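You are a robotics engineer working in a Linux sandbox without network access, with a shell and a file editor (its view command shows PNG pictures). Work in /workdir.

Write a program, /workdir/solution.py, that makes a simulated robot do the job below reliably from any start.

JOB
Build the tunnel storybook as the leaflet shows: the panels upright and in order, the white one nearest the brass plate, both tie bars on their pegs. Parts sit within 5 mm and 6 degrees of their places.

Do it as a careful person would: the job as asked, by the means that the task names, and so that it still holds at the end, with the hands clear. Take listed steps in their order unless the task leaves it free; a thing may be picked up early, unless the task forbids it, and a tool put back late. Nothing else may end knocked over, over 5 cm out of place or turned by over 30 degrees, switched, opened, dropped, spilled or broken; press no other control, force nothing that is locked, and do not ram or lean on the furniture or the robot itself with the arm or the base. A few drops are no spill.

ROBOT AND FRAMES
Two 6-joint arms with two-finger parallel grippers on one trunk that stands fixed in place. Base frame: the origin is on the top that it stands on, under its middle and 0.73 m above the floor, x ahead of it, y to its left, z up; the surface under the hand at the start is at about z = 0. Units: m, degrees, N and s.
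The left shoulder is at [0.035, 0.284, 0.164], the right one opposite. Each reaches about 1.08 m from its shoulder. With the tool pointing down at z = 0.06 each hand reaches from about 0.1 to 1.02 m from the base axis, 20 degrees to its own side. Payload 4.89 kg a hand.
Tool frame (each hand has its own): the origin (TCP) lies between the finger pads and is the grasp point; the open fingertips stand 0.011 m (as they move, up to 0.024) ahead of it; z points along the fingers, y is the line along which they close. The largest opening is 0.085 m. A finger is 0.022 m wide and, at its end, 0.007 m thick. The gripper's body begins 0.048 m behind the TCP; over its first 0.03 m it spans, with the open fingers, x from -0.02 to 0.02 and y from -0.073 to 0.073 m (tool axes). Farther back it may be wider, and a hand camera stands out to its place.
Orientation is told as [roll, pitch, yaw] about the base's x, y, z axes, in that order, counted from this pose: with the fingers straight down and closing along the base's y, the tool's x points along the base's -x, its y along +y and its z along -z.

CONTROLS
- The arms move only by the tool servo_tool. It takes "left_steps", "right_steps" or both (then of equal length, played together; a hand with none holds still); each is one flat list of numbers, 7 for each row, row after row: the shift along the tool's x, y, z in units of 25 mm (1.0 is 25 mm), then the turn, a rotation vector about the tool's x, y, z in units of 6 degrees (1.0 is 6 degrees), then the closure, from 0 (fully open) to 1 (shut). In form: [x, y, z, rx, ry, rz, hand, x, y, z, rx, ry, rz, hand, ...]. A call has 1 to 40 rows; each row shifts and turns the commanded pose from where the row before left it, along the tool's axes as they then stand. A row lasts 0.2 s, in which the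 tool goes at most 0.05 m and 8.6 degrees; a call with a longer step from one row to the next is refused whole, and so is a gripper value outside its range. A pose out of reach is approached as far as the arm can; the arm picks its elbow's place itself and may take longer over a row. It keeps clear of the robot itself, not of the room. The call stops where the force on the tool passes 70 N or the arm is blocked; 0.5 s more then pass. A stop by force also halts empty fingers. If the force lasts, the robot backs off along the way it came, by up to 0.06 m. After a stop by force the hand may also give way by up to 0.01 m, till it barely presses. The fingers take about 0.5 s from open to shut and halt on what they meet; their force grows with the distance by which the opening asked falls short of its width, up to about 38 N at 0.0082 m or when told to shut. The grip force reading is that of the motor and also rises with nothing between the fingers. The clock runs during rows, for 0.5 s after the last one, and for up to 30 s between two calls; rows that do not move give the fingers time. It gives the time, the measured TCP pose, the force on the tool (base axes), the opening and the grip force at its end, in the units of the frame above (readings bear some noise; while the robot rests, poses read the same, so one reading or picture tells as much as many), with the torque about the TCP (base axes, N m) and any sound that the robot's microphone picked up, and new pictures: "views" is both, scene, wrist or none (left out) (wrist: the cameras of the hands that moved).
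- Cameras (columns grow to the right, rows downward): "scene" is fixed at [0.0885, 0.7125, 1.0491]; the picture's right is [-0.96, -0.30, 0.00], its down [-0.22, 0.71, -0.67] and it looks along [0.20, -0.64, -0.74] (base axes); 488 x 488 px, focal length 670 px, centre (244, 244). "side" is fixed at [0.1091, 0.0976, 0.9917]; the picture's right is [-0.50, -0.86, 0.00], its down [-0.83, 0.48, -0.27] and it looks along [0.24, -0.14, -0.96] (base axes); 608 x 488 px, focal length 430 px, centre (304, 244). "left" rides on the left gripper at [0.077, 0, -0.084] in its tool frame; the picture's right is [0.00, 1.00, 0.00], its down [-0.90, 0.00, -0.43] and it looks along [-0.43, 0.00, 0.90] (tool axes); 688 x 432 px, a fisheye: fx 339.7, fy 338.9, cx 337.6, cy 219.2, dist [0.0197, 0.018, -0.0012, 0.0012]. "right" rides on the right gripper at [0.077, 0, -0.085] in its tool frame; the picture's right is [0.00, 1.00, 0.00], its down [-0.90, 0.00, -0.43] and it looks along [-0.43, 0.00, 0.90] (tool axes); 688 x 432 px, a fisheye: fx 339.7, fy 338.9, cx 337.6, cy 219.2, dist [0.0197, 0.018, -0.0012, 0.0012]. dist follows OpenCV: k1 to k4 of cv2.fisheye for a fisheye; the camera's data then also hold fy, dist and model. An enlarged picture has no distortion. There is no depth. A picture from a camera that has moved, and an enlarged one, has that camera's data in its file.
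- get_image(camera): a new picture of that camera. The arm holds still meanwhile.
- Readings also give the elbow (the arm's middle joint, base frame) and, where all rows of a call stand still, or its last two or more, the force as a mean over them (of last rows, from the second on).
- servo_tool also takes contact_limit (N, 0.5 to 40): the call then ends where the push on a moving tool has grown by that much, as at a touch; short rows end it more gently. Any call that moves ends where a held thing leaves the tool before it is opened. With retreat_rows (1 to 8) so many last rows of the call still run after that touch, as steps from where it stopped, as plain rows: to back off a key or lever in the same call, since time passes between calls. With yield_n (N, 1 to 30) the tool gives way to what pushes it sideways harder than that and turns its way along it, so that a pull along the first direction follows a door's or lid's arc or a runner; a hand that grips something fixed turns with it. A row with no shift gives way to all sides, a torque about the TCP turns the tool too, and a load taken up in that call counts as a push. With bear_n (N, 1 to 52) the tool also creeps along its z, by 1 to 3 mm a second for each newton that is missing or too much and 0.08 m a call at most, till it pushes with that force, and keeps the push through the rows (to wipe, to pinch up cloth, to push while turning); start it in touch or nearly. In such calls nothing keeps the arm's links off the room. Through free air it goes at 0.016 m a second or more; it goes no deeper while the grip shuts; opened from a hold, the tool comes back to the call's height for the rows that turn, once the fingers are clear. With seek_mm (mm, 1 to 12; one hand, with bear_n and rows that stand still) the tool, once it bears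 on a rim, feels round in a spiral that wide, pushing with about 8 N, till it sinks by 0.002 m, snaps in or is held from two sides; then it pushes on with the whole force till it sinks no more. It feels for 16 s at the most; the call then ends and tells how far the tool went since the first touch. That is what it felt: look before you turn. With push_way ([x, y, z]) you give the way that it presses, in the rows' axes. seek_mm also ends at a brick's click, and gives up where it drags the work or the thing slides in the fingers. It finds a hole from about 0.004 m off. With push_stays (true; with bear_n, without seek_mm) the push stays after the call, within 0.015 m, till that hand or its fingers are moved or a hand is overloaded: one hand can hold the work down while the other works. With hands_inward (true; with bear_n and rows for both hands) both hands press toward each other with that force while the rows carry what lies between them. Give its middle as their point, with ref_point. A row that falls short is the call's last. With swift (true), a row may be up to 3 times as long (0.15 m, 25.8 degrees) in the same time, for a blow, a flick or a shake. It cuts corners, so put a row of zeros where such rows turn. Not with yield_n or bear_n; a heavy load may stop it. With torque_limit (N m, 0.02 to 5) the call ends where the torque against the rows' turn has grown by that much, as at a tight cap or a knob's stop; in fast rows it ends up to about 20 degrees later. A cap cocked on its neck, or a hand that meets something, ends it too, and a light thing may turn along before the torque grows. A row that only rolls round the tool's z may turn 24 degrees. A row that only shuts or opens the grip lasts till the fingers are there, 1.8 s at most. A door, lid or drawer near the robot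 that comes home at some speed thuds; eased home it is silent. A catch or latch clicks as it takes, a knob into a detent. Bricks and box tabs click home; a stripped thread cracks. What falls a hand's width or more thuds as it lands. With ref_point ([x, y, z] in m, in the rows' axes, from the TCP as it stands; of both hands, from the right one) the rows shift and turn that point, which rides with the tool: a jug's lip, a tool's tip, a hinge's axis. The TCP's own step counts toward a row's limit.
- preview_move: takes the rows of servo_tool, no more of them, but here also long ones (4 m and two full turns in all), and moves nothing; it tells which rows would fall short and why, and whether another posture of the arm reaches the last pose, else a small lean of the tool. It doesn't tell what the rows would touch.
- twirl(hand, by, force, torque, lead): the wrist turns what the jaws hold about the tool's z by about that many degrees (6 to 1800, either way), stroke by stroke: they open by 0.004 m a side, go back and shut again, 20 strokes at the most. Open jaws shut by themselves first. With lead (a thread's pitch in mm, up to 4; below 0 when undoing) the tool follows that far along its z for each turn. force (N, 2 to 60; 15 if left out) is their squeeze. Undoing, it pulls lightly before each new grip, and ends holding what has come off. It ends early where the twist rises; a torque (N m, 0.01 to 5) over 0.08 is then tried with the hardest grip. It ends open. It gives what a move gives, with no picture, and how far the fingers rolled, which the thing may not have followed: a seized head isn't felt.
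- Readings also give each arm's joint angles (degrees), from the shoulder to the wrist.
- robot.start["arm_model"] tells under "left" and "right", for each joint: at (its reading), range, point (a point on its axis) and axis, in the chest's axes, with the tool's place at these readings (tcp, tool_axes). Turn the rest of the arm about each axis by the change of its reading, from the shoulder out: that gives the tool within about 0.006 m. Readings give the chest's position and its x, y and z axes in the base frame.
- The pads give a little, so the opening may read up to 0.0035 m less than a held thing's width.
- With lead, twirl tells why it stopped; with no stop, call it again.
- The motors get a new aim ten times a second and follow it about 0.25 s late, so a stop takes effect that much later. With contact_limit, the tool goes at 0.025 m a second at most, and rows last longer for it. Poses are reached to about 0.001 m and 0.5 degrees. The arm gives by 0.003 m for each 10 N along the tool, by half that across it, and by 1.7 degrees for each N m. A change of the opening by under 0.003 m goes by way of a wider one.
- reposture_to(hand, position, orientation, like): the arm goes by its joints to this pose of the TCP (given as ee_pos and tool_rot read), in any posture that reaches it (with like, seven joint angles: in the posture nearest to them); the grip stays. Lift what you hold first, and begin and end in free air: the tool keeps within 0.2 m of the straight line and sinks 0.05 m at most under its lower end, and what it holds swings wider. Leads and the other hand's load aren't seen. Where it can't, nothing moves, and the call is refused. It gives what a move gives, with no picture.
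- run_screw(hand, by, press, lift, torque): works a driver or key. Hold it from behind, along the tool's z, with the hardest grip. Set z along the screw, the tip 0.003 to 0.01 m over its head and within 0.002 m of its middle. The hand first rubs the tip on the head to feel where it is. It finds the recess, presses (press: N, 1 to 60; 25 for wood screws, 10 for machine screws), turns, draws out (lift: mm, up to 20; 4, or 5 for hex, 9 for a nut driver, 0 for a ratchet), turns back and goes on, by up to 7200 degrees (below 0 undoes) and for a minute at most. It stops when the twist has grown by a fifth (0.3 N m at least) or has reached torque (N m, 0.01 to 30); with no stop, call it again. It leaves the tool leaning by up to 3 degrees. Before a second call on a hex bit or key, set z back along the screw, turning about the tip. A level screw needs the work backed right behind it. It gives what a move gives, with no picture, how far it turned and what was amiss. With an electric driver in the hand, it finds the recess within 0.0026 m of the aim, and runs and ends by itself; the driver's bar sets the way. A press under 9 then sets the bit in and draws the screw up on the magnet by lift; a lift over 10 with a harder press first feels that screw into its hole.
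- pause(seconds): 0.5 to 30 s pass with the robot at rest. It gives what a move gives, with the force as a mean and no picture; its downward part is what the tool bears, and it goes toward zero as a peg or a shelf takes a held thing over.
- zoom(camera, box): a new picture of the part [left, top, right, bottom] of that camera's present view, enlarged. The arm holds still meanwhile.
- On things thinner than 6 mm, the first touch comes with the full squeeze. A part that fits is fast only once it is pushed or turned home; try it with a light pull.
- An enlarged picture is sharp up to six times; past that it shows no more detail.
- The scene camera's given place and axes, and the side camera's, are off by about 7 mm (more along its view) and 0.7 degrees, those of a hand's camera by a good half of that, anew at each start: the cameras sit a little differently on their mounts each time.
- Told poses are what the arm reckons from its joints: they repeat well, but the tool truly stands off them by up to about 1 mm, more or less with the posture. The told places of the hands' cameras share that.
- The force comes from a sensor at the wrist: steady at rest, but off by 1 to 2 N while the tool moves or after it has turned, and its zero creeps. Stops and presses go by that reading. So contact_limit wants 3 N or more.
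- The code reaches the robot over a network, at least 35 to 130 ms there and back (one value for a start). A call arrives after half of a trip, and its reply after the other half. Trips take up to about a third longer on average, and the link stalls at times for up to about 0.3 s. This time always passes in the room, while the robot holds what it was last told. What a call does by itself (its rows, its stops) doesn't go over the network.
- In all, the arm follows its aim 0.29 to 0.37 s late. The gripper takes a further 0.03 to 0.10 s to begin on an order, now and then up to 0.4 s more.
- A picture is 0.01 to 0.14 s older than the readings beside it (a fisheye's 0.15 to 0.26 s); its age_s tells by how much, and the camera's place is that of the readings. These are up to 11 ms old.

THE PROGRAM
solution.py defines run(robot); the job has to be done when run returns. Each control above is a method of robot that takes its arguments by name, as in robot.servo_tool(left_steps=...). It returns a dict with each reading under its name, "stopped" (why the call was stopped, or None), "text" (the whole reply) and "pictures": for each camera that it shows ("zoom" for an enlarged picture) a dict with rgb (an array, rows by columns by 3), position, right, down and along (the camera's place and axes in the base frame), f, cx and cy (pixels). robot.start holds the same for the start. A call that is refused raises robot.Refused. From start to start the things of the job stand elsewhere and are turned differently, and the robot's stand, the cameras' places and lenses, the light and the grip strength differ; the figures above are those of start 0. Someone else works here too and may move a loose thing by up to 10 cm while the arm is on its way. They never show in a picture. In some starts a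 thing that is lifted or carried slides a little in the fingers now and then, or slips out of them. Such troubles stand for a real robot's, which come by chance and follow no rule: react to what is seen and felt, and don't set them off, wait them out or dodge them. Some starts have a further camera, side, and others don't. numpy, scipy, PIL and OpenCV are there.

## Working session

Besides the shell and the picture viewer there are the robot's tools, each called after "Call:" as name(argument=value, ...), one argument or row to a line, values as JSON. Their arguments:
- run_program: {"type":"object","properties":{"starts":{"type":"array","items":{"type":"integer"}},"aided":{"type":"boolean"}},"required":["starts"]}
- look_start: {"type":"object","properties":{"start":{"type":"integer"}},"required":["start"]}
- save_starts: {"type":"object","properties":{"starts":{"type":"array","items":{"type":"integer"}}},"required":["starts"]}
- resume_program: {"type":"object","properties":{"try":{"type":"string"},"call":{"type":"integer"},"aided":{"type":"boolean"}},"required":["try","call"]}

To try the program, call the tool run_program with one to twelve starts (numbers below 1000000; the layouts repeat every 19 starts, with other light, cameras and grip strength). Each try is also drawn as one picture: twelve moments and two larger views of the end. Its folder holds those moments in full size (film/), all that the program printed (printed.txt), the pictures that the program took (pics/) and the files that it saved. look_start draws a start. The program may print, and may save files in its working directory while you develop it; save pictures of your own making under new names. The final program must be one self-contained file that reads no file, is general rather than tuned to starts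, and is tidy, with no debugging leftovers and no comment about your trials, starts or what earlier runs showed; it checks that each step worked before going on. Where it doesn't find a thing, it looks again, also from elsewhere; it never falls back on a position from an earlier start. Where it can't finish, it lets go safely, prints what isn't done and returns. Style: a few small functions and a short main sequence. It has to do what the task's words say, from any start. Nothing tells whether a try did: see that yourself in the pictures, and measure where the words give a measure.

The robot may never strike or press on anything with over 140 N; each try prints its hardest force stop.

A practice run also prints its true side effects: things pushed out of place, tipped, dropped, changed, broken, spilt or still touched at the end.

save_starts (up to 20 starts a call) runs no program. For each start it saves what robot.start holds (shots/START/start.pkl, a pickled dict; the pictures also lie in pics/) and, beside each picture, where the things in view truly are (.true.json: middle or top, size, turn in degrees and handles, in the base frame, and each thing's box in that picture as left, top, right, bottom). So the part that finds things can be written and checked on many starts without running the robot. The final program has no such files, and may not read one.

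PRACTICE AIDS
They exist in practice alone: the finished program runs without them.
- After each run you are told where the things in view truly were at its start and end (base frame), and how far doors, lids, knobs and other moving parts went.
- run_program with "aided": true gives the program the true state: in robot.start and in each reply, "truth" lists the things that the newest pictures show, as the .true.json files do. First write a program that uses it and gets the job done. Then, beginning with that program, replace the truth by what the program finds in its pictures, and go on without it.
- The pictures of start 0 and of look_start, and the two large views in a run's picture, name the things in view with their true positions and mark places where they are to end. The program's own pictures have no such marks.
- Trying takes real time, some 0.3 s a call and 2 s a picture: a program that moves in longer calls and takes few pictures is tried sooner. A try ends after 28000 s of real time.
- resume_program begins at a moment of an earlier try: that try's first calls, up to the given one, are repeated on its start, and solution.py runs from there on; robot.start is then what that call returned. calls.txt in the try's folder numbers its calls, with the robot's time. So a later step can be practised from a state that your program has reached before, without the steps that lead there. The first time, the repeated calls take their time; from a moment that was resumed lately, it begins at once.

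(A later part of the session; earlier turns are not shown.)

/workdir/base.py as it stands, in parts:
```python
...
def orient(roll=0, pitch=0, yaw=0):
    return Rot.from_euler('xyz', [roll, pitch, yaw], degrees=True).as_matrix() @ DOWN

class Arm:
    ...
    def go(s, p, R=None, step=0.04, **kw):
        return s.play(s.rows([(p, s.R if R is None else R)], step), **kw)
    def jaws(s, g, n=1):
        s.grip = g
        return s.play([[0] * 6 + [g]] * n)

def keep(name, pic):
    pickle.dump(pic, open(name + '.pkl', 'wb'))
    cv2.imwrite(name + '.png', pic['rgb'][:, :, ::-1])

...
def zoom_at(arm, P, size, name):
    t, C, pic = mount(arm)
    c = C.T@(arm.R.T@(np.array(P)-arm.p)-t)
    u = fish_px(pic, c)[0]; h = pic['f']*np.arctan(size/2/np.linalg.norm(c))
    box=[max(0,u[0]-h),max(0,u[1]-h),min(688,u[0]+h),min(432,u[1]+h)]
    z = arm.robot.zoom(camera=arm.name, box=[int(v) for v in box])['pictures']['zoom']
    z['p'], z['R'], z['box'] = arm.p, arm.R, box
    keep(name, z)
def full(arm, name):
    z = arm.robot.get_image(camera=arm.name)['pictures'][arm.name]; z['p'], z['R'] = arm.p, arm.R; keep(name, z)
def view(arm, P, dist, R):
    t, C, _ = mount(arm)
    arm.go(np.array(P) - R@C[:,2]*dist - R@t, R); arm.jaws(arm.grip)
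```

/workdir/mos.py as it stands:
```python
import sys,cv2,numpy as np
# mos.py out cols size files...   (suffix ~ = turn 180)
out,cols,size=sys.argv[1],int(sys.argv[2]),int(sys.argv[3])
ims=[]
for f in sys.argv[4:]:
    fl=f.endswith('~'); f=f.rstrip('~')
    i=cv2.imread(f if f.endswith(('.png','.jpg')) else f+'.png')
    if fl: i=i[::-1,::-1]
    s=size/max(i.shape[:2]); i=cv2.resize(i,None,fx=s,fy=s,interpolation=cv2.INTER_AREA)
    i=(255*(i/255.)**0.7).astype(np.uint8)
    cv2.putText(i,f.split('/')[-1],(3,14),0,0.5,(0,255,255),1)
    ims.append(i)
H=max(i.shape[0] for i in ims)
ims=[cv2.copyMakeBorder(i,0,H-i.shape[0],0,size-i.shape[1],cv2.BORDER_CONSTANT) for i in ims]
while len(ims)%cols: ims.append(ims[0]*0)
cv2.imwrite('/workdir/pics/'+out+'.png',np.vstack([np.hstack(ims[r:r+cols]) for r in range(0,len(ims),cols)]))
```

View /workdir/pics/a.png

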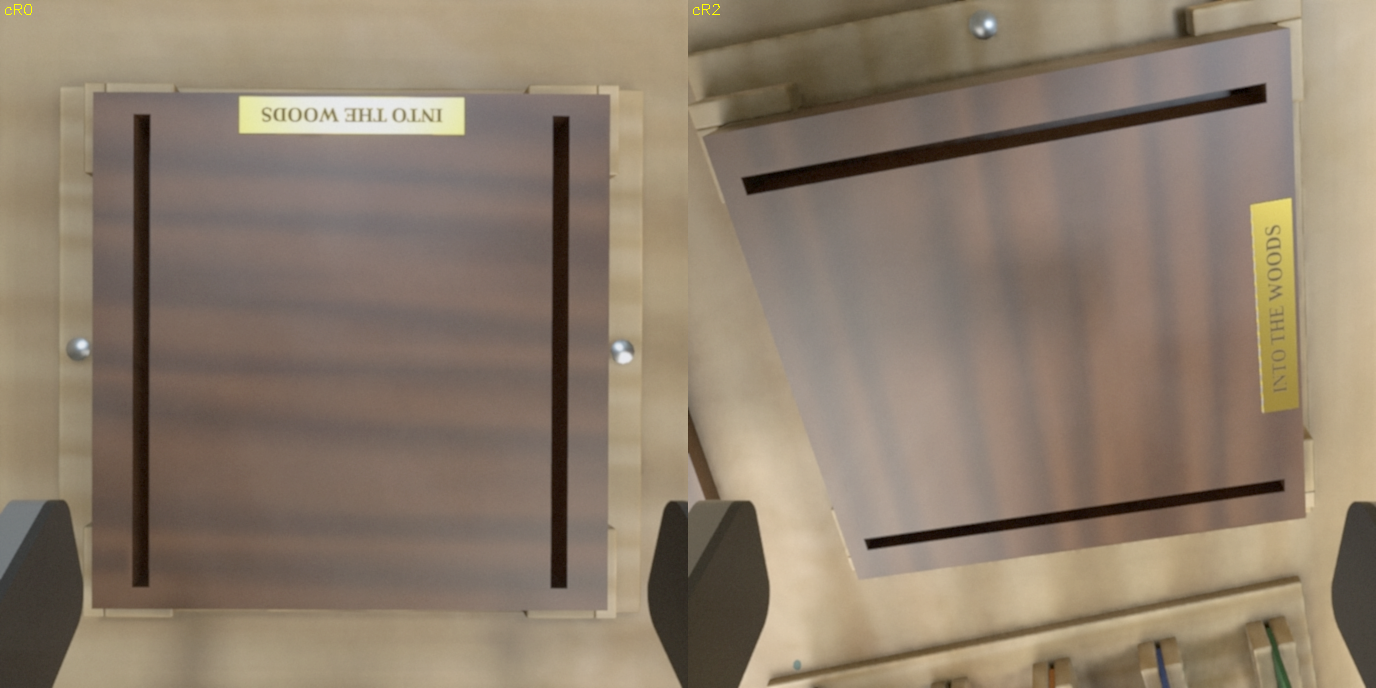

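```bash
cd /workdir; cat > vis.py <<'E'
import pickle, cv2, numpy as np
from scipy.spatial.transform import Rotation as Rot
from scipy.optimize import least_squares
np.set_printoptions(precision=2,suppress=True,linewidth=170)
def T(p=(0,0,0),w=(0,0,0)):
    M=np.eye(4); M[:3,:3]=Rot.from_rotvec(w).as_matrix(); M[:3,3]=p; return M
def ap(M,P): return np.asarray(P)@M[:3,:3].T+M[:3,3]
inv=np.linalg.inv
class V:
    def __init__(s,f):
        z=s.z=pickle.load(open(f+'.pkl','rb')); s.told=np.eye(4); s.told[:3]=np.c_[z['right'],z['down'],z['along'],z['position']]
        s.told[:3,:3]=Rot.from_matrix(s.told[:3,:3]).as_matrix()
        s.M=s.told; s.im=z['rgb'].astype(np.float32); s.g=cv2.GaussianBlur(s.im.mean(2),(0,0),0.8)
        if 'p' in z: s.tool=np.eye(4); s.tool[:3]=np.c_[z['R'],z['p']]
    def px(s,P,M=None):
        c=ap(inv(s.M if M is None else M),P); return c[...,:2]/c[...,2:]*s.z['f']+[s.z['cx']-.5,s.z['cy']-.5]
    def ray(s,u):
        d=np.array([(u[0]+.5-s.z['cx'])/s.z['f'],(u[1]+.5-s.z['cy'])/s.z['f'],1]); d=s.M[:3,:3]@d; return s.M[:3,3],d/np.linalg.norm(d)
    def hit(s,u,F,ax,val):
        o,d=s.ray(u); o=ap(inv(F),o); d=F[:3,:3].T@d; return o+d*(val-o[ax])/d[ax]
def samp(im,U): 
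    sh=U.shape[:-1]; U=U.reshape(sh[0],-1,2).astype(np.float32)
    return cv2.remap(im,U[...,0],U[...,1],cv2.INTER_LINEAR,borderMode=cv2.BORDER_REPLICATE).reshape(sh+im.shape[2:])
def rect(x0,x1,y0,y1,z,st=0.006):
    c=np.array([[x0,y0,z],[x1,y0,z],[x1,y1,z],[x0,y1,z]]); P=[];D=[]
    for a,b in zip(c,np.roll(c,-1,0)):
        l=np.linalg.norm(b-a); n=max(3,int(l/st))
        for t in np.linspace(0.0015/l,1-0.0015/l,n): P.append(a+(b-a)*t); D.append((b-a)/l)
    return np.array(P),np.array(D)
def find(v,P,D,rng):
    u=v.px(P); t=v.px(P+D*1e-4)-u; t/=np.linalg.norm(t,axis=1)[:,None]; n=np.c_[-t[:,1],t[:,0]]
    s=np.arange(-rng,rng+.1,.5)
    pr=sum(samp(v.g,u[:,None]+n[:,None]*s[None,:,None]+t[:,None]*k) for k in(-1,0,1))/3
    g=np.gradient(pr,axis=1); i=g[:,1:-1].argmax(1)+1; r=np.arange(len(P)); a,b,c=g[r,i-1],g[r,i],g[r,i+1]
    off=s[i]+.5*np.clip(.5*(a-c)/np.minimum(a-2*b+c,-1e-6),-1,1)
    return u+n*off[:,None],n,b
E
cat > c1.py <<'E'
from vis import *
vs=[V(f'runs/004_start1/cR{i}') for i in range(6)]
def model(g):
    a,w,l,o=g
    rs=[rect(-l,l,s*a-w,s*a+w,0,2*l/24.5) for s in(-1,1)]+[rect(-o,o,-o,o,0,2*o/24.5)]
    return np.vstack([r[0] for r in rs]),np.vstack([r[1] for r in rs])
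g=np.array([.0633,.0025,.0715,.078]); P,D=model(g)
F0=T([.39,-.0625,.032]); obs=[]; rel=[]
for v in vs:
    best=None
    N=np.cross(D,[0,0,1])
    for dx in np.arange(-.008,.008,.001):
        for dy in np.arange(-.008,.008,.001):
            F=F0@T([dx,dy,0]); sc=np.log(5+samp(v.g,v.px(ap(F,P+N*.001)))).sum()-np.log(5+samp(v.g,v.px(ap(F,P-N*.001)))).sum()
            if best is None or sc>best[0]: best=sc,F
    F=best[1]
    for rng in(10,5,2.5):
        u,n,b=find(v,ap(F,P),D@F[:3,:3].T,rng)
        r=least_squares(lambda x:((v.px(ap(F@T(x[:3],x[3:]),P))-u)*n).sum(1),np.zeros(6),loss='cauchy',f_scale=rng/6,x_scale=1e-3)
        F=F@T(r.x[:3],r.x[3:])
    obs.append((u,n)); rel.append(F); print(F[:3,3]*1e3,Rot.from_matrix(F[:3,:3]).as_rotvec(degrees=True),np.median(abs(r.fun)))
def res(x):
    P,D=model([*x[:3],.078]); return np.concatenate([((v.px(ap(F@T(y[:3],y[3:]),P))-u)*n).sum(1) for v,F,(u,n),y in zip(vs,rel,obs,x[3:].reshape(-1,6))])
r=least_squares(res,np.r_[g[:3],np.zeros(36)],loss='cauchy',f_scale=.3,x_scale=1e-3); print('geom',r.x[:3]*1e3,np.median(abs(r.fun)))
rel=[F@T(y[:3],y[3:]) for F,y in zip(rel,r.x[3:].reshape(-1,6))]
P,D=model([*r.x[:3],.078])
def res(x):
    X=T(x[:3],x[3:6]); F=F0@T([x[6],x[7],x[9]],[0,0,x[8]]); return np.concatenate([((v.px(ap(F,P),v.told@X)-u)*n).sum(1) for v,(u,n) in zip(vs,obs)])
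r=least_squares(res,np.zeros(10),loss='soft_l1',f_scale=1,x_scale=1e-3); print(r.x*1e3,np.median(abs(r.fun)))
X=T(r.x[:3],r.x[3:6]); np.save('X.npy',X)
for v,F in zip(vs,rel):
    F=v.told@X@inv(v.told)@F; print(F[:3,3]*1e3,Rot.from_matrix(F[:3,:3]).as_rotvec(degrees=True))
E
python3 c1.py
```

```text
[392.89 -60.44  34.82] [ 0.1  -0.21 -0.18] 0.13293308250795471
[391.26 -60.26  35.71] [ 0.14 -0.2  -0.15] 0.15793448369691435
[388.17 -62.33  35.5 ] [-0.03 -0.12 -0.14] 0.16259172949163306
[388.65 -60.21  34.82] [ 0.1  -0.1  -0.18] 0.12722429188247705
[393.52 -62.83  35.66] [ 0.04 -0.29 -0.16] 0.11556815293635397
[394.04 -64.56  34.99] [-0.03 -0.25 -0.19] 0.14180677456752896
geom [63.25  2.47 71.33] 0.11006841297249317
[-2.51 -1.94  4.09  1.11 -0.66 -7.23  0.96 -0.45  3.8  -1.04] 0.35871335904321516
[390.72 -63.08  30.8 ] [ 0.06 -0.15  0.24]
[390.84 -62.91  31.19] [-0.09 -0.19  0.21]
[390.75 -63.09  30.93] [-0.12 -0.29  0.22]
[390.92 -62.83  30.82] [ 0.01 -0.14  0.23]
[390.84 -62.97  31.09] [ 0.05 -0.08  0.2 ]
[391.09 -62.87  30.94] [ 0.01 -0.2   0.22]
```

```bash
cd /workdir; cat > c2.py <<'E'
from vis import *
X=np.load('X.npy')
vs=[V(f'runs/004_start1/s{i}') for i in range(4)]
for v in vs: v.M=v.told@X
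fl=lambda u:(687-u[0]%688,687-u[1]%688)
def tri(us):
    A=np.zeros((3,3));b=np.zeros(3)
    for v,u in zip(vs,us):
        if u is None: continue
        o,d=v.ray(fl(u)); Q=np.eye(3)-np.outer(d,d); A+=Q; b+=Q@o
    p=np.linalg.solve(A,b); print(p*1e3,[np.round(v.px(p)-fl(u),1) for v,u in zip(vs,us) if u]); return p
a=tri([(55,328),(745,317),(60,994),(1018,1300)]); b=tri([(611,328),(1299,316),(608,997),(1018,795)]); print('pegs',np.linalg.norm(a-b))
c=tri([(49,318),(736,330),(50,1030),(993,1357)]); d=tri([(618,318),(1308,330),(619,1031),None]); print('back corners',np.linalg.norm(c-d))
e=tri([(132,519),(794,571),(76,1274),(1228,1272)]); f=tri([(536,519),(1251,571),(592,1273),(1188,900)]); print('panel top',np.linalg.norm(e-f))
e=tri([(125,515),(786,575),(62,1286),(1227,1294)]); f=tri([(543,515),(1258,574),(605,1285),None]); print('panel wide',np.linalg.norm(e-f))
x=(c-d)/np.linalg.norm(c-d); z=Rot.from_rotvec(-x*np.radians(3)).apply([0,0,1]); y=np.cross(z,x); y/=np.linalg.norm(y); z=np.cross(x,y)
F=np.eye(4); F[:3]=np.c_[x,y,z,(c+d)/2]; print(F, ap(inv(F),[a,b])*1e3)
def ortho(v,F,x0,x1,y0,y1,k):
    g=np.stack(np.meshgrid(np.arange(x0,x1,1/k),np.arange(y0,y1,1/k),[0]),-1)[:,:,0]*1e-3
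    i=samp(v.im,v.px(ap(F,g))); i=np.ascontiguousarray((255*np.clip(i/170,0,1)**.7).astype(np.uint8)[...,::-1])
    for t in range(x0,x1):
        if t%2==0: cv2.line(i,((t-x0)*k,0),((t-x0)*k,10 if t%8==0 else 4),(0,0,255))
        if t%8==0: cv2.putText(i,str(t),((t-x0)*k-8,22),0,.4,(0,0,255))
    for t in range(y0,y1):
        for xx in range(x0,x1):
            if t%5==0 and xx%2==0: i[(t-y0)*k,(xx-x0)*k]=(0,255,255)
    return i
cv2.imwrite('pics/a.png',np.vstack([ortho(v,F,-76,76,-5,18,10) for v in vs]))
E
python3 c2.py
```

```text
[ 453.15 -242.99  131.37] [array([-0.4, -1.8]), array([1.8, 0.7]), array([ 0.1, -1. ]), array([2.5, 1.7])]
[ 463.52 -371.97  130.88] [array([-1.2, -0.2]), array([ 0. , -0.6]), array([ 2. , -0.4]), array([0.5, 0.8])]
pegs 0.1293899514609175
[ 456.99 -234.53  115.7 ] [array([3.2, 4.4]), array([1.8, 0.9]), array([ 3.3, -4. ]), array([-1.9,  9.4])]
[ 466.86 -378.22  118.17] [array([-2.1, -0.3]), array([0.8, 0. ]), array([ 1.3, -0.2])]
back corners 0.14404973720990333
[ 402.45 -256.33   96.05] [array([-3. , -0.8]), array([-1.8,  0.7]), array([2.6, 1.5]), array([-0.6, -2.8])]
[ 411.06 -367.1    95.58] [array([-0.1,  0.2]), array([2. , 0.6]), array([-0.5, -1.3]), array([-0. ,  1.4])]
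panel top 0.11110319095091709
[ 402.05 -252.49   90.92] [array([-1.1, -1.2]), array([0.2, 0.9]), array([ 1.4, -0.5]), array([1.1, 0. ])]
[ 411.29 -370.42   91.38] [array([-1. , -0.6]), array([0. , 0.8]), array([ 1.3, -0.5])]
panel wide 0.11828665996569296
[[-0.07 -1.   -0.05  0.46]
 [ 1.   -0.07  0.01 -0.31]
 [-0.02 -0.05  1.    0.12]
 [ 0.    0.    0.    1.  ]] [[ 63.58   3.59  15.74]
 [-65.77   2.22  12.95]]
```

View /workdir/pics/a.png

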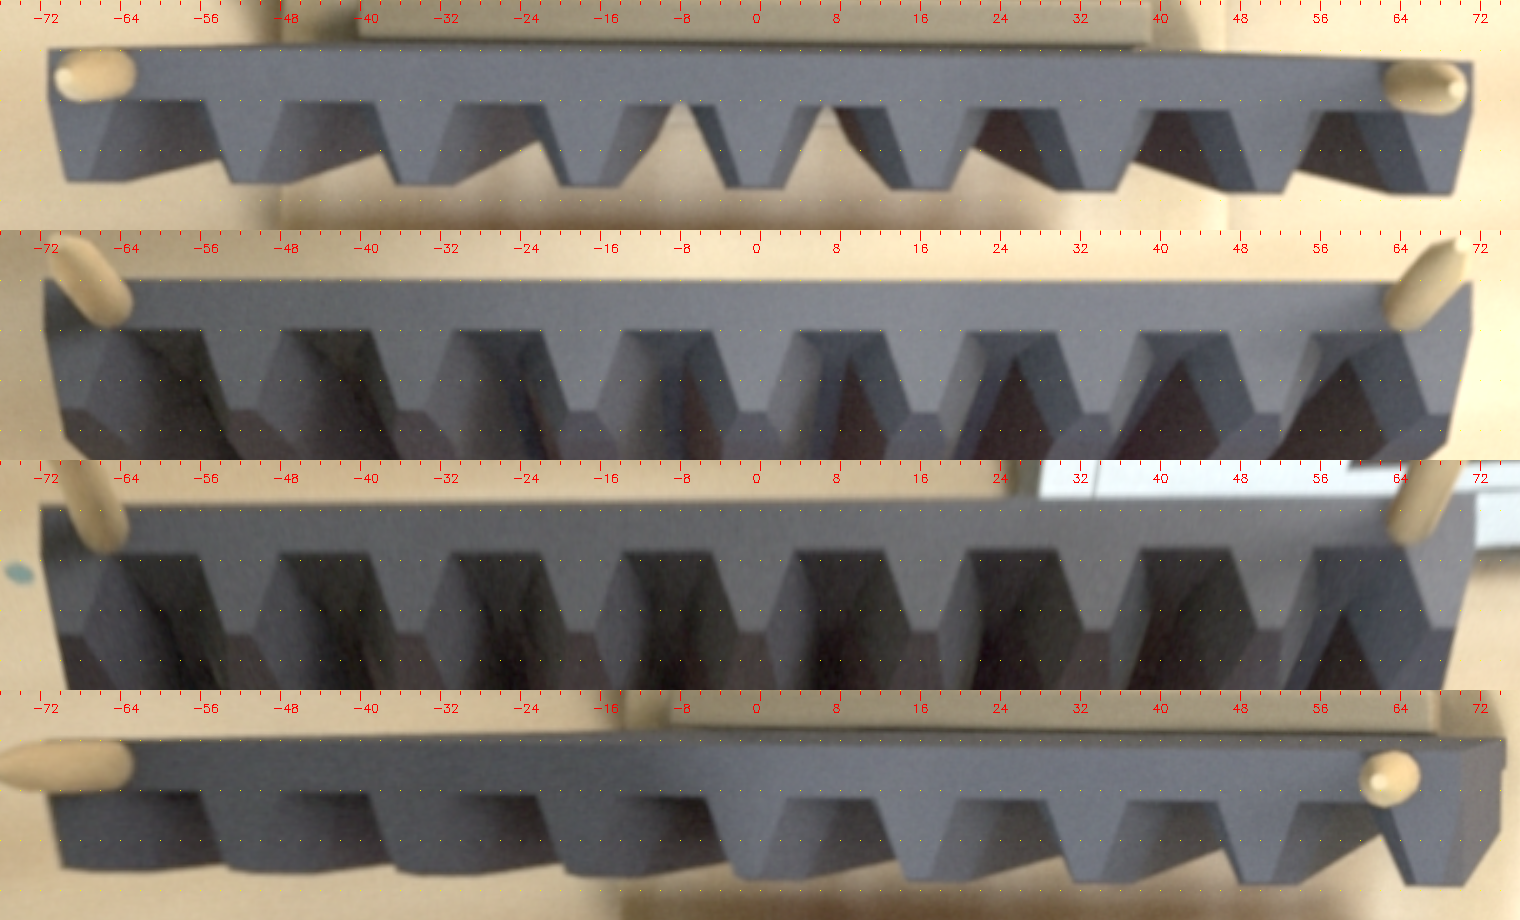

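```bash
cd /workdir; cat base.py > solution.py; cat >> solution.py <<'E'
def prev(arm, pts):
    rows = arm.rows(pts, step=1, turn=60)
    try:
        r = arm.robot.preview_move(**{arm.name+'_steps':[float(v) for row in rows for v in row]})
    except arm.robot.Refused as e: return {'text':'REFUSED '+str(e)}
    r.pop('truth',None); return r
def run(robot):
    L, R = Arm(robot, 'left'), Arm(robot, 'right')
    things={}
    def note(r):
        for t in r.get('truth',[]): things[(t['name'],tuple(np.round(t['centre'],2)))]=t
    note(robot.start)
    L.go([L.p[0],L.p[1],0.42]); L.go([0.42,0.45,0.42])
    R.go([R.p[0],R.p[1],0.42])
    for n,p in dict(A=(0.44,-0.28),B=(0.44,0.08),C=(0.3,-0.1)).items():
        R.go([*p,0.40],orient(0,15,0)); R.jaws(0); full(R,n); note(R.jaws(0))
    R.go([0.42,-0.28,0.42],orient())
    out={}
    for k,t in things.items():
        n=t['name']
        if not any(w in n for w in('painted','pleated','tie')): continue
        yaw=t['yaw']+(90 if 'pleated' in n else 0); z=0.027 if 'tie' in n else 0.115 if 'pleat' in n else 0.1
        c=t['centre']
        for a in (L,R):
            if a is L and c[1]<-0.2 and c[0]>0.33: continue
            for y in (yaw,yaw+180):
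                mid=-35 if a is L else 30
                y=(y-mid+180)%360-180+mid
                out[(n,tuple(c),a.name,y)]=prev(a,[([c[0],c[1],0.27],orient(0,0,y)),([c[0],c[1],z],orient(0,0,y))])
    pickle.dump((things,out),open('data.pkl','wb'))
E
```

```text
(no output)
```

Call:
run_program(
  starts=[0,2],
  aided=true,
)

```text
start 0: the program ran to its end; ended at 20 s after 58 calls; force stops 0; side effects: none; picture: runs/005_start0/film.png
truly, at the start (base frame, m): black pleated side middle [0.457, 0.128, 0.069], turned 167.0 degrees; black pleated side middle [0.452, -0.294, 0.069], turned 176.0 degrees; white painted panel middle [0.357, -0.288, 0.051], turned -94.0 degrees; green painted panel middle [0.277, 0.169, 0.051], turned -103.0 degrees; yellow painted panel middle [0.268, -0.283, 0.051], turned -94.0 degrees; teal painted panel middle [0.409, 0.139, 0.051], turned -103.0 degrees; pink painted panel middle [0.402, -0.291, 0.051], turned -94.0 degrees; blue painted panel middle [0.321, 0.159, 0.051], turned -103.0 degrees; red painted panel middle [0.312, -0.286, 0.051], turned -94.0 degrees; orange painted panel middle [0.365, 0.149, 0.051], turned -103.0 degrees; dark tie bar middle [0.167, -0.347, 0.005], turned 80.0 degrees; dark tie bar middle [0.473, -0.094, 0.005], turned 80.0 degrees; storybook leaflet middle [0.624, -0.062, 0.133], turned -90.0 degrees; slotted rack middle [0.373, 0.147, 0.01], turned -103.0 degrees; slotted rack middle [0.365, -0.289, 0.01], turned -94.0 degrees; brown front cover middle [0.49, 0.442, 0.014], turned -90.0 degrees
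truly, at the end (base frame, m): black pleated side middle [0.457, 0.128, 0.069], turned 167.0 degrees; black pleated side middle [0.452, -0.294, 0.069], turned 176.0 degrees; white painted panel middle [0.357, -0.288, 0.051], turned -94.0 degrees; green painted panel middle [0.277, 0.169, 0.051], turned -103.0 degrees; yellow painted panel middle [0.268, -0.283, 0.051], turned -94.0 degrees; teal painted panel middle [0.409, 0.139, 0.051], turned -103.0 degrees; pink painted panel middle [0.402, -0.291, 0.051], turned -94.0 degrees; blue painted panel middle [0.321, 0.159, 0.051], turned -103.0 degrees; red painted panel middle [0.312, -0.286, 0.051], turned -94.0 degrees; orange painted panel middle [0.365, 0.149, 0.051], turned -103.0 degrees; dark tie bar middle [0.167, -0.347, 0.005], turned 80.0 degrees; dark tie bar middle [0.473, -0.094, 0.005], turned 80.0 degrees; orange page flap middle [0.405, 0.42, 0.012], turned to -0.0 degrees (shut 180.0, open 0.0); brown front cover middle [0.49, 0.442, 0.014], turned -90.0 degrees; orange fold-up page middle [0.35, 0.442, 0.012], turned -90.0 degrees; slotted rack middle [0.365, -0.289, 0.01], turned -94.0 degrees
truly, parts that move: orange page flap turns from 180 (shut) to 0 (open) degrees: -0 at the start, -0 to -0 on the way, -0 at the end

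start 2: the program ran to its end; ended at 21 s after 60 calls; force stops 0; side effects: none; picture: runs/005_start2/film.png
truly, at the start (base frame, m): black pleated side middle [0.33, 0.039, 0.069], turned 177.0 degrees; black pleated side middle [0.403, -0.39, 0.069], turned -163.0 degrees; white painted panel middle [0.312, -0.417, 0.051], turned -73.0 degrees; green painted panel middle [0.146, 0.05, 0.051], turned -93.0 degrees; yellow painted panel middle [0.226, -0.442, 0.051], turned -73.0 degrees; teal painted panel middle [0.281, 0.042, 0.051], turned -93.0 degrees; pink painted panel middle [0.355, -0.404, 0.051], turned -73.0 degrees; blue painted panel middle [0.191, 0.047, 0.051], turned -93.0 degrees; red painted panel middle [0.269, -0.429, 0.051], turned -73.0 degrees; orange painted panel middle [0.236, 0.045, 0.051], turned -93.0 degrees; dark tie bar middle [0.096, -0.151, 0.005], turned -2.0 degrees; dark tie bar middle [0.419, -0.152, 0.005], turned -72.0 degrees; storybook leaflet middle [0.572, -0.192, 0.133], turned -92.0 degrees; slotted rack middle [0.32, -0.414, 0.01], turned -73.0 degrees; slotted rack middle [0.244, 0.044, 0.01], turned -93.0 degrees; brown front cover middle [0.44, 0.342, 0.014], turned -90.0 degrees
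truly, at the end (base frame, m): black pleated side middle [0.33, 0.039, 0.069], turned 177.0 degrees; black pleated side middle [0.403, -0.39, 0.069], turned -163.0 degrees; white painted panel middle [0.312, -0.417, 0.051], turned -73.0 degrees; green painted panel middle [0.146, 0.05, 0.051], turned -93.0 degrees; yellow painted panel middle [0.226, -0.442, 0.051], turned -73.0 degrees; teal painted panel middle [0.281, 0.042, 0.051], turned -93.0 degrees; pink painted panel middle [0.355, -0.404, 0.051], turned -73.0 degrees; blue painted panel middle [0.191, 0.047, 0.051], turned -93.0 degrees; red painted panel middle [0.269, -0.429, 0.051], turned -73.0 degrees; orange painted panel middle [0.236, 0.045, 0.051], turned -93.0 degrees; dark tie bar middle [0.096, -0.151, 0.005], turned -2.0 degrees; dark tie bar middle [0.419, -0.152, 0.005], turned -72.0 degrees; storybook leaflet middle [0.572, -0.192, 0.133], turned -92.0 degrees; binding leaflet middle [0.574, 0.613, 0.133], turned -90.0 degrees; cream spacer middle [0.425, 0.513, 0.011], turned -90.0 degrees; brown front cover middle [0.44, 0.342, 0.014], turned -90.0 degrees
```

```bash
cd /workdir; python3 -c "
import pickle
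for s in (0,2):
    th,out=pickle.load(open(f'runs/005_start{s}/data.pkl','rb'))
    print(list(out.values())[0])
    ok=list(out.values())[0]['text']
    for k,v in out.items():
        if 'short' in v['text'] or len(v['text'])>len(ok)+60: print(k,v['text'][:420].replace('\n',' | '))
"; cd runs; python3 ../mos.py a 2 688 005_start0/{A,B}~ 005_start2/{A,C}~
```

```text
{'stopped': None, 'text': 'every row is in reach', 'every row is in reach': '', 'pictures': {}}
('red painted panel', (0.312, -0.286, 0.051), 'left', -94.0) left hand would fall short: row 2, 3 (row 2: the arm would meet the other arm; short by 0.064 m and 8.0 degrees; another posture of the arm reaches the last pose)
('red painted panel', (0.312, -0.286, 0.051), 'left', 86.0) left hand would fall short: row 2, 3 (row 2: the arm would meet the other arm; short by 0.064 m and 7.0 degrees; another posture of the arm reaches the last pose)
('dark tie bar', (0.167, -0.347, 0.005), 'left', 80.0) left hand would fall short: row 3 (row 3: the arm would meet the other arm; short by 0.194 m and 0.0 degrees; no clear posture reaches the last pose from here)
('dark tie bar', (0.167, -0.347, 0.005), 'left', -100.0) left hand would fall short: row 3 (row 3: the arm would meet the other arm; short by 0.194 m and 0.0 degrees; no clear posture reaches the last pose from here)
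('dark tie bar', (0.167, -0.347, 0.005), 'right', 80.0) right hand would fall short: row 2, 3 (row 2: the arm can't take that pose from this posture; short by 0.005 m and 1.0 degrees; no clear posture reaches the last pose from here)
('dark tie bar', (0.167, -0.347, 0.005), 'right', -100.0) right hand would fall short: row 2, 3 (row 2: the arm can't take that pose from this posture; short by 0.005 m and 1.0 degrees; no clear posture reaches the last pose from here)
{'stopped': None, 'text': 'every row is in reach', 'every row is in reach': '', 'pictures': {}}
('white painted panel', (0.312, -0.417, 0.051), 'left', -73.0) left hand would fall short: row 2, 3 (row 2: the arm would meet the other arm; short by 0.195 m and 16.0 degrees; another posture of the arm reaches the last pose)
('white painted panel', (0.312, -0.417, 0.051), 'left', 107.0) left hand would fall short: row 2, 3 (row 2: the arm would meet the other arm; short by 0.195 m and 24.0 degrees; another posture of the arm reaches the last pose)
('yellow painted panel', (0.226, -0.442, 0.051), 'left', -73.0) left hand would fall short: row 2, 3 (row 2: the arm would meet the other arm; short by 0.108 m and 8.0 degrees; another posture of the arm reaches the last pose)
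('yellow painted panel', (0.226, -0.442, 0.051), 'left', 107.0) left hand would fall short: row 2, 3 (row 2: the arm would meet the other arm; short by 0.108 m and 13.0 degrees; no clear posture reaches the last pose from here; it does with the tool turned by [-13.0, 7.0, 0.0] degrees about the base axes)
('yellow painted panel', (0.226, -0.442, 0.051), 'right', -73.0) right hand would fall short: row 3 (row 3: the arm would meet the robot's body; short by 0.065 m and 0.0 degrees; no clear posture reaches the last pose from here; it does with the tool turned by [-9.0, 29.0, 0.0] degrees about the base axes)
('yellow painted panel', (0.226, -0.442, 0.051), 'right', 107.0) right hand would fall short: row 3 (row 3: the arm would meet the robot's body; short by 0.053 m and 0.0 degrees; no clear posture reaches the last pose from here; it does with the tool turned by [-13.0, 7.0, 0.0] degrees about the base axes)
('red painted panel', (0.269, -0.429, 0.051), 'left', -73.0) left hand would fall short: row 2, 3 (row 2: the arm would meet the other arm; short by 0.203 m and 17.0 degrees; another posture of the arm reaches the last pose)
('red painted panel', (0.269, -0.429, 0.051), 'left', 107.0) left hand would fall short: row 2, 3 (row 2: the arm would meet the other arm; short by 0.203 m and 24.0 degrees; another posture of the arm reaches the last pose)
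('dark tie bar', (0.096, -0.151, 0.005), 'left', -2.0) left hand would fall short: row 2 (row 2: the arm would meet the other arm; short by 0.197 m and 0.0 degrees; no clear posture reaches the last pose from here; it does with the tool turned by [-15.0, 1.0, 0.0] degrees about the base axes)
('dark tie bar', (0.096, -0.151, 0.005), 'left', -182.0) left hand would fall short: row 3, 4 (row 3: joint 6 at its end (1 is at the shoulder); short by 0.213 m and 54.0 degrees; no clear posture reaches the last pose from here; it does with the tool turned by [-15.0, 1.0, 0.0] degrees about the base axes)
```

View /workdir/pics/a.png

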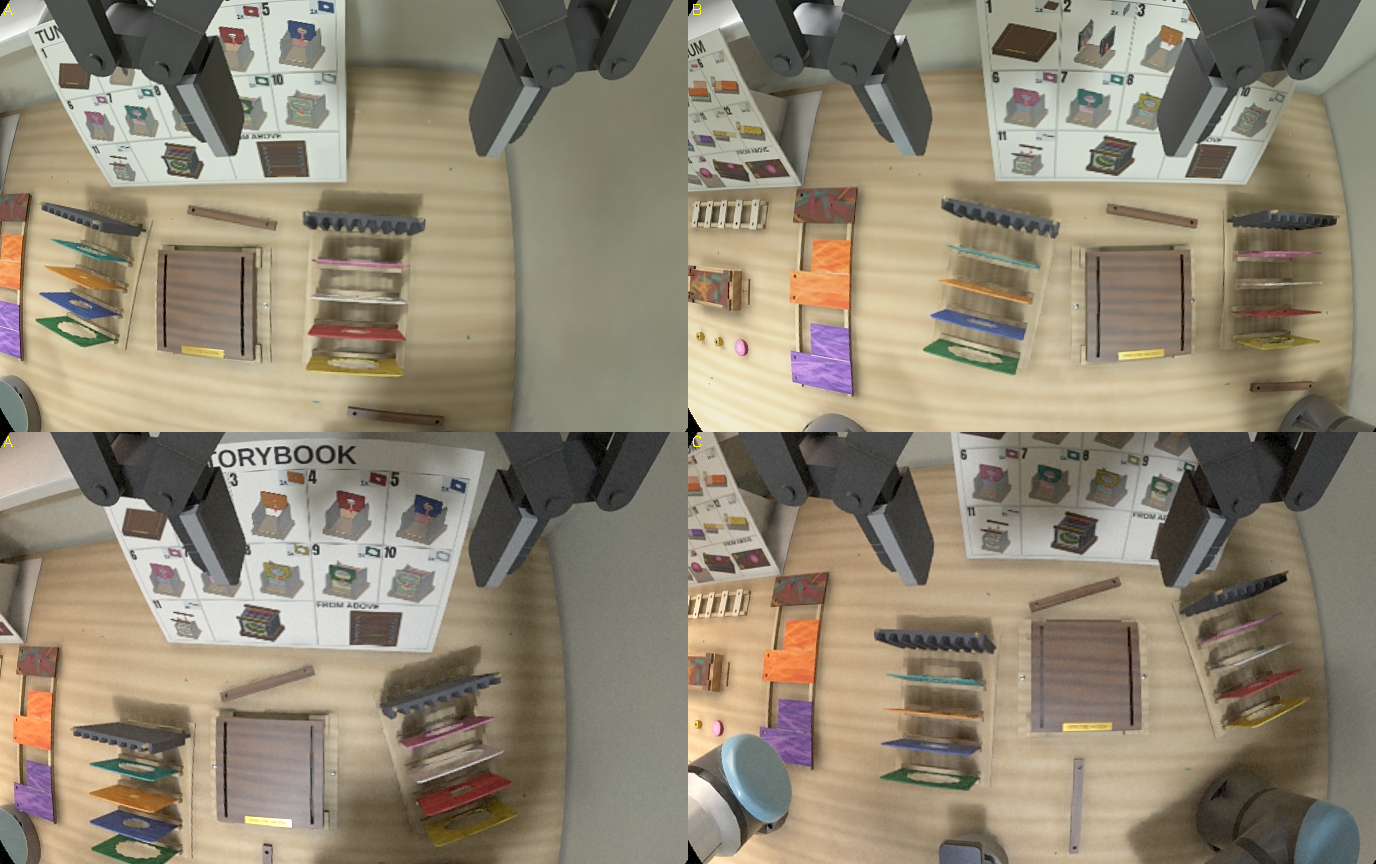

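```bash
cd /workdir; python3 - <<'E'
import json,glob
for s in range(19):
    seen={}
    for f in glob.glob(f'shots/{s}/pics/*.true.json'):
        for t in json.load(open(f))['things']: seen[(t['name'],tuple(t['centre']))]=t
    P={k[0].split()[0]:t for k,t in seen.items() if 'painted' in k[0]}
    print(s,[int(P[c]['yaw']) for c in 'teal orange blue green pink white red yellow'.split()],[(int(t['yaw']),t['tilt']) for k,t in seen.items() if 'pleat' in k[0]],P['yellow']['centre'][:2],P['green']['centre'][:2])
E
cat base.py > solution.py; cat >> solution.py <<'E'
def fine(a,p,R,n=3):
    for i in range(n):
        a.go(p,R); print('   err',np.round((a.p-p)*1e3,1),np.round(Rot.from_matrix(a.R@R.T).as_rotvec(degrees=True),2))
def say(a,s): print(s,np.round(a.p*1e3,1),a.force,a.width,a.last.get('right_torque'),[l for l in a.last['text'].split('\n') if 'sound' in l or 'heard' in l])
def run(robot):
    L, R = Arm(robot, 'left'), Arm(robot, 'right')
    P=np.array([0.3909,-0.063,0.031])
    L.go([0.42,0.5,0.35])
    R.go([0.45, -0.1, 0.34])
    tr=robot.start['truth']
    for t in tr:
        if 'pleat' not in t['name']: continue
        s=1 if t['centre'][1]>P[1] else -1; yaw=t['yaw']%360-180-90*s; c=np.array(t['centre']); Q=orient(0,0,yaw)
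        c[0]+=0.002
        R.go([c[0],c[1],0.28],Q); R.jaws(0.6); R.go([c[0],c[1],0.118],Q,step=0.02); R.jaws(1); say(R,'grip')
        R.go([c[0],c[1],0.28],Q,step=0.02)
        Q=orient(0,0,0.2); g=P+[0,s*(0.06325+0.0024-0.007),0]
        R.go([g[0],g[1],0.28],Q); z=0.118-0.004
        fine(R,g+[0,0,z+0.006],Q); full(R,f'side{s}')
        keep(f'sidez{s}',robot.zoom(camera='right',box=[150,30,530,410])['pictures']['zoom']|dict(p=R.p,R=R.R))
        for d in(-0.003,-0.008,-0.014,-0.019,-0.024):
            R.go(g+[0,0,z+d],Q,contact_limit=12); say(R,f'in {d}')
        R.jaws(0.7); R.go([g[0],g[1],0.28],Q)
    for i,n in enumerate('orange red blue pink'.split()):
        t=[t for t in tr if t['name'].startswith(n+' painted')][0]; c=t['centre']; Q=orient(0,0,t['yaw']+180); dep=[0.02,0.025,0.02,0.014][i]
        R.go([c[0],c[1],0.28],Q); R.jaws(0.75);R.go([c[0],c[1],0.17],Q); full(R,n+'0'); R.go([c[0],c[1],0.096+0.024-dep],Q,step=0.02); R.jaws(1); say(R,'grip '+n)
        R.go([c[0],c[1],0.28],Q,step=0.02)
        Q=orient(0,0,90.2); g=P+[0.0595-0.017*i,0,0.092+0.024-dep]
        R.go([g[0],g[1],0.28],Q); fine(R,g+[0,0,0.115],Q,2)
        keep(n+'z',robot.zoom(camera='right',box=[150,30,530,410])['pictures']['zoom']|dict(p=R.p,R=R.R))
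        keep(n+'zz',robot.zoom(camera='right',box=[270,60,410,200])['pictures']['zoom']|dict(p=R.p,R=R.R))
        for d in(0.08,0.02,0.01,0.004,-0.003):
            R.go(g+[0,0,d],Q,contact_limit=6); say(R,f'in {d}')
        R.jaws(0.93); say(R,'open'); R.go([g[0],g[1],0.28],Q,step=0.015)
    view(R,P+[0,0,0.1],0.22,orient(0,25,0)); zoom_at(R,P+[0,0,0.1],0.19,'top')
    t=[t for t in tr if 'tie' in t['name'] and t['centre'][0]<0.3][0]; c=t['centre']; Q=orient(0,0,t['yaw'])
    R.go([c[0],c[1],0.25],Q); R.jaws(0.65);R.go([c[0],c[1],0.1],Q); full(R,'bar0'); R.go([c[0],c[1],0.035],Q);R.go([c[0],c[1],0.015],Q,contact_limit=4); say(R,'table')
    R.go([c[0]+0.0009,c[1]-0.0005,0.0255],Q); R.jaws(1); say(R,'grip'); R.go([c[0],c[1],0.22],Q)
    Q=orient(0,0,90.2); g=P+[0.065,0,0.094+0.0265]
    R.go(g+[0,0,0.06],Q); fine(R,g+[0,0,0.018],Q); full(R,'bar1')
    keep('barz',robot.zoom(camera='right',box=[150,30,530,410])['pictures']['zoom']|dict(p=R.p,R=R.R))
    for d in(0.011,0.007,0.004,0.001,-0.002,-0.005):
        R.go(g+[0,0,d],Q,contact_limit=12); say(R,f'in {d}')
    R.jaws(0.75); R.go(g+[0,0,0.1],Q)
    view(R,P+[0,0,0.1],0.22,orient(0,0,0)); zoom_at(R,P+[0,0,0.1],0.19,'top2')
E
```

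```text
0 [-103, -103, -103, -103, -94, -94, -94, -94] [(167, 3), (176, 3)] [0.268, -0.283] [0.277, 0.169]
1 [-85, -85, -85, -85, -86, -86, -86, -86] [(-175, 3), (-176, 3)] [0.272, -0.321] [0.317, 0.146]
2 [-93, -93, -93, -93, -73, -73, -73, -73] [(177, 3), (-163, 3)] [0.226, -0.442] [0.146, 0.05]
3 [-97, -97, -97, -97, -66, -66, -66, -66] [(173, 3), (-156, 3)] [0.234, -0.393] [0.33, 0.149]
4 [-59, -59, -59, -59, -97, -97, -97, -97] [(-149, 3), (173, 3)] [0.326, -0.283] [0.262, 0.126]
5 [-88, -88, -88, -88, -76, -76, -76, -76] [(-178, 3), (-166, 3)] [0.261, -0.296] [0.24, 0.143]
6 [-60, -60, -60, -60, -86, -86, -86, -86] [(-150, 3), (-176, 3)] [0.205, -0.294] [0.207, 0.109]
7 [-79, -79, -79, -79, -64, -64, -64, -64] [(-169, 3), (-154, 3)] [0.21, -0.343] [0.267, 0.152]
8 [-84, -84, -84, -84, -94, -94, -94, -94] [(-174, 3), (176, 3)] [0.244, -0.293] [0.194, 0.127]
9 [-102, -102, -102, -102, -98, -98, -98, -98] [(168, 3), (172, 3)] [0.176, -0.284] [0.231, 0.173]
10 [-95, -95, -95, -95, -106, -106, -106, -106] [(175, 3), (164, 3)] [0.273, -0.305] [0.339, 0.142]
11 [-99, -99, -99, -99, -79, -79, -79, -79] [(171, 3), (-169, 3)] [0.303, -0.364] [0.326, 0.11]
12 [-94, -94, -94, -94, -63, -63, -63, -63] [(176, 3), (-153, 3)] [0.284, -0.355] [0.201, 0.205]
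13 [-71, -71, -71, -71, -92, -92, -92, -92] [(-161, 3), (178, 3)] [0.328, -0.317] [0.221, 0.107]
14 [-100, -100, -100, -100, -80, -80, -80, -80] [(170, 3), (-170, 3)] [0.306, -0.366] [0.285, 0.124]
15 [-90, -90, -90, -90, -96, -96, -96, -96] [(-180, 3), (174, 3)] [0.227, -0.278] [0.273, 0.196]
16 [-74, -74, -74, -74, -104, -104, -104, -104] [(-164, 3), (166, 3)] [0.254, -0.304] [0.253, 0.141]
17 [-105, -105, -105, -105, -97, -97, -97, -97] [(165, 3), (173, 3)] [0.211, -0.305] [0.201, 0.213]
18 [-88, -88, -88, -88, -99, -99, -99, -99] [(-178, 3), (171, 3)] [0.29, -0.331] [0.216, 0.074]
```

Call:
run_program(
  starts=[1],
  aided=true,
)

```text
start 1: the program ran to its end; ended at 200 s after 143 calls; force stops 0; side effects: none; picture: runs/006_start1/film.png
truly, at the start (base frame, m): black pleated side middle [0.501, 0.162, 0.069], turned -175.0 degrees; black pleated side middle [0.457, -0.307, 0.069], turned -176.0 degrees; white painted panel middle [0.362, -0.314, 0.051], turned -86.0 degrees; green painted panel middle [0.317, 0.146, 0.051], turned -85.0 degrees; yellow painted panel middle [0.272, -0.321, 0.051], turned -86.0 degrees; teal painted panel middle [0.452, 0.158, 0.051], turned -85.0 degrees; pink painted panel middle [0.407, -0.311, 0.051], turned -86.0 degrees; blue painted panel middle [0.362, 0.15, 0.051], turned -85.0 degrees; red painted panel middle [0.317, -0.317, 0.051], turned -86.0 degrees; orange painted panel middle [0.407, 0.154, 0.051], turned -85.0 degrees; dark tie bar middle [0.18, -0.067, 0.005], turned 81.0 degrees; dark tie bar middle [0.528, -0.055, 0.005], turned -93.0 degrees; storybook leaflet middle [0.671, -0.031, 0.133], turned -89.0 degrees; brown front cover middle [0.54, 0.442, 0.014], turned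 -90.0 degrees; orange page flap middle [0.455, 0.42, 0.012], turned to -0.0 degrees (shut 180.0, open 0.0); dark wooden plinth middle [0.39, -0.062, 0.019], turned -90.0 degrees
truly, at the end (base frame, m): black pleated side middle [0.391, -0.004, 0.076], turned -90.0 degrees; black pleated side middle [0.391, -0.122, 0.076], turned 90.0 degrees; white painted panel middle [0.362, -0.314, 0.051], turned -86.0 degrees; green painted panel middle [0.317, 0.146, 0.051], turned -85.0 degrees; yellow painted panel middle [0.272, -0.321, 0.051], turned -86.0 degrees; teal painted panel middle [0.452, 0.158, 0.051], turned -85.0 degrees; pink painted panel middle [0.399, -0.062, 0.078], turned -90.0 degrees; blue painted panel middle [0.416, -0.063, 0.078], turned -90.0 degrees; red painted panel middle [0.433, -0.063, 0.078], turned -90.0 degrees; orange painted panel middle [0.45, -0.063, 0.078], turned -90.0 degrees; dark tie bar middle [0.456, -0.062, 0.131], turned 90.0 degrees; dark tie bar middle [0.528, -0.055, 0.005], turned -93.0 degrees; dark wooden plinth middle [0.39, -0.063, 0.019], turned -90.0 degrees; slotted rack middle [0.415, 0.154, 0.01], turned -85.0 degrees; storybook leaflet middle [0.671, -0.031, 0.133], turned -89.0 degrees; orange fold-up page middle [0.4, 0.442, 0.012], turned -90.0 degrees
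truly, parts that move: orange page flap turns from 180 (shut) to 0 (open) degrees: -0 at the start, -0 to -0 on the way, -0 at the end; purple page flap turns from 180 (shut) to 0 (open) degrees: -0 at the start, -0 to -0 on the way, -0 at the end
 206.7] [-0.4 -0.2 -0.1] 0.0022 [0.03, -0.07, -0.02] []
in 0.02 [416.2 -62.5 147.7] [0.3 0.2 0.1] 0.0022 [-0.02, 0.05, 0.02] []
in 0.01 [416.4 -63.8 136.6] [-0.3  0.  -0.3] 0.0022 [0.07, 0.01, -0.01] []
in 0.004 [416.2 -62.9 130.9] [0.1 0.1 0. ] 0.0022 [-0.02, 0.0, -0.03] []
STOP stopped in row 1 (right hand): the force on the tool changed by as much as was asked; the commanded pose now lies on the row's line, as far along as the tool got
in -0.003 [416.6 -62.2 126.3] [-0.4  0.4  0.3] 0.0022 [-0.03, -0.06, 0.01] []
open [416.7 -62.4 126.3] [-0.3  0.2 -0.1] 0.0058 [-0.02, -0.05, 0.0] []
grip pink [ 407.8 -310.9  106.3] [-0.5  0.1 -0.3] 0.0022 [-0.01, 0.04, 0.0] []
   err [-0.  -1.1 -0.3] [-0.1  0.1 -0.1]
   err [ 0.7  0.4 -0.1] [-0.1  0.1 -0.1]
in 0.08 [399.1 -63.  214. ] [0.1 0.  0.1] 0.0022 [0.0, 0.0, 0.03] []
in 0.02 [399.4 -62.6 152.3] [0.1 0.1 0. ] 0.0022 [-0.01, 0.02, 0.0] []
in 0.01 [398.6 -63.  143.7] [-0.2  0.1 -0.2] 0.0022 [-0.01, -0.05, 0.0] []
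in 0.004 [399.8 -63.8 136.8] [-0.2 -0.1 -0.2] 0.0022 [0.02, 0.0, -0.01] []
STOP stopped in row 1 (right hand): the force on the tool changed by as much as was asked; the commanded pose now lies on the row's line, as far along as the tool got
in -0.003 [399.5 -62.1 133.5] [-0.1  0.1  0.5] 0.0022 [-0.04, -0.01, 0.0] []
open [399.9 -63.  133.4] [-0.4 -0.2  0.1] 0.0058 [0.02, -0.06, -0.01] []
STOP stopped in row 11 (right hand): the arm was blocked (forearm on something outside); the commanded pose is now the measured one
STOP stopped in row 1 (right hand): the force on the tool changed by as much as was asked; the commanded pose now lies on the row's line, as far along as the tool got
table [180.1 -66.2  23.9] [ 0.3 -0.2  0.9] 0.0295 [0.04, 0.01, -0.01] []
grip [181.2 -67.9  25.5] [ 0.   0.  -0.4] 0.014 [0.0, -0.01, -0.02] []
STOP stopped in row 5 (right hand): the arm was blocked (forearm on something outside); the commanded pose is now the measured one
   err [-0.5  0.1 -1.1] [-0.3 -0.1 -0.2]
   err [0.6 0.6 0.2] [0.2 0.1 0.4]
   err [ 0.1 -0.6  0.1] [-0.3 -0.1 -0.2]
in 0.011 [455.6 -62.6 163. ] [0.4 0.4 0.1] 0.014 [-0.06, 0.05, 0.0] []
in 0.007 [456.  -63.7 158.8] [-0.2 -0.3 -0.2] 0.014 [0.05, 0.0, -0.02] []
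in 0.004 [455.8 -62.7 155.6] [-0.2  0.2 -0.4] 0.014 [-0.04, -0.02, 0.01] []
in 0.001 [455.4 -62.6 152.2] [ 0.1 -0.3 -0.1] 0.014 [0.03, 0.01, 0.01] []
in -0.002 [456.8 -63.  151. ] [-1.6  0.   4.8] 0.014 [-0.16, 0.02, -0.04] []
in -0.005 [456.4 -62.9 150.9] [-1.5 -0.5 13.7] 0.014 [-0.14, 0.08, 0.04] []
```

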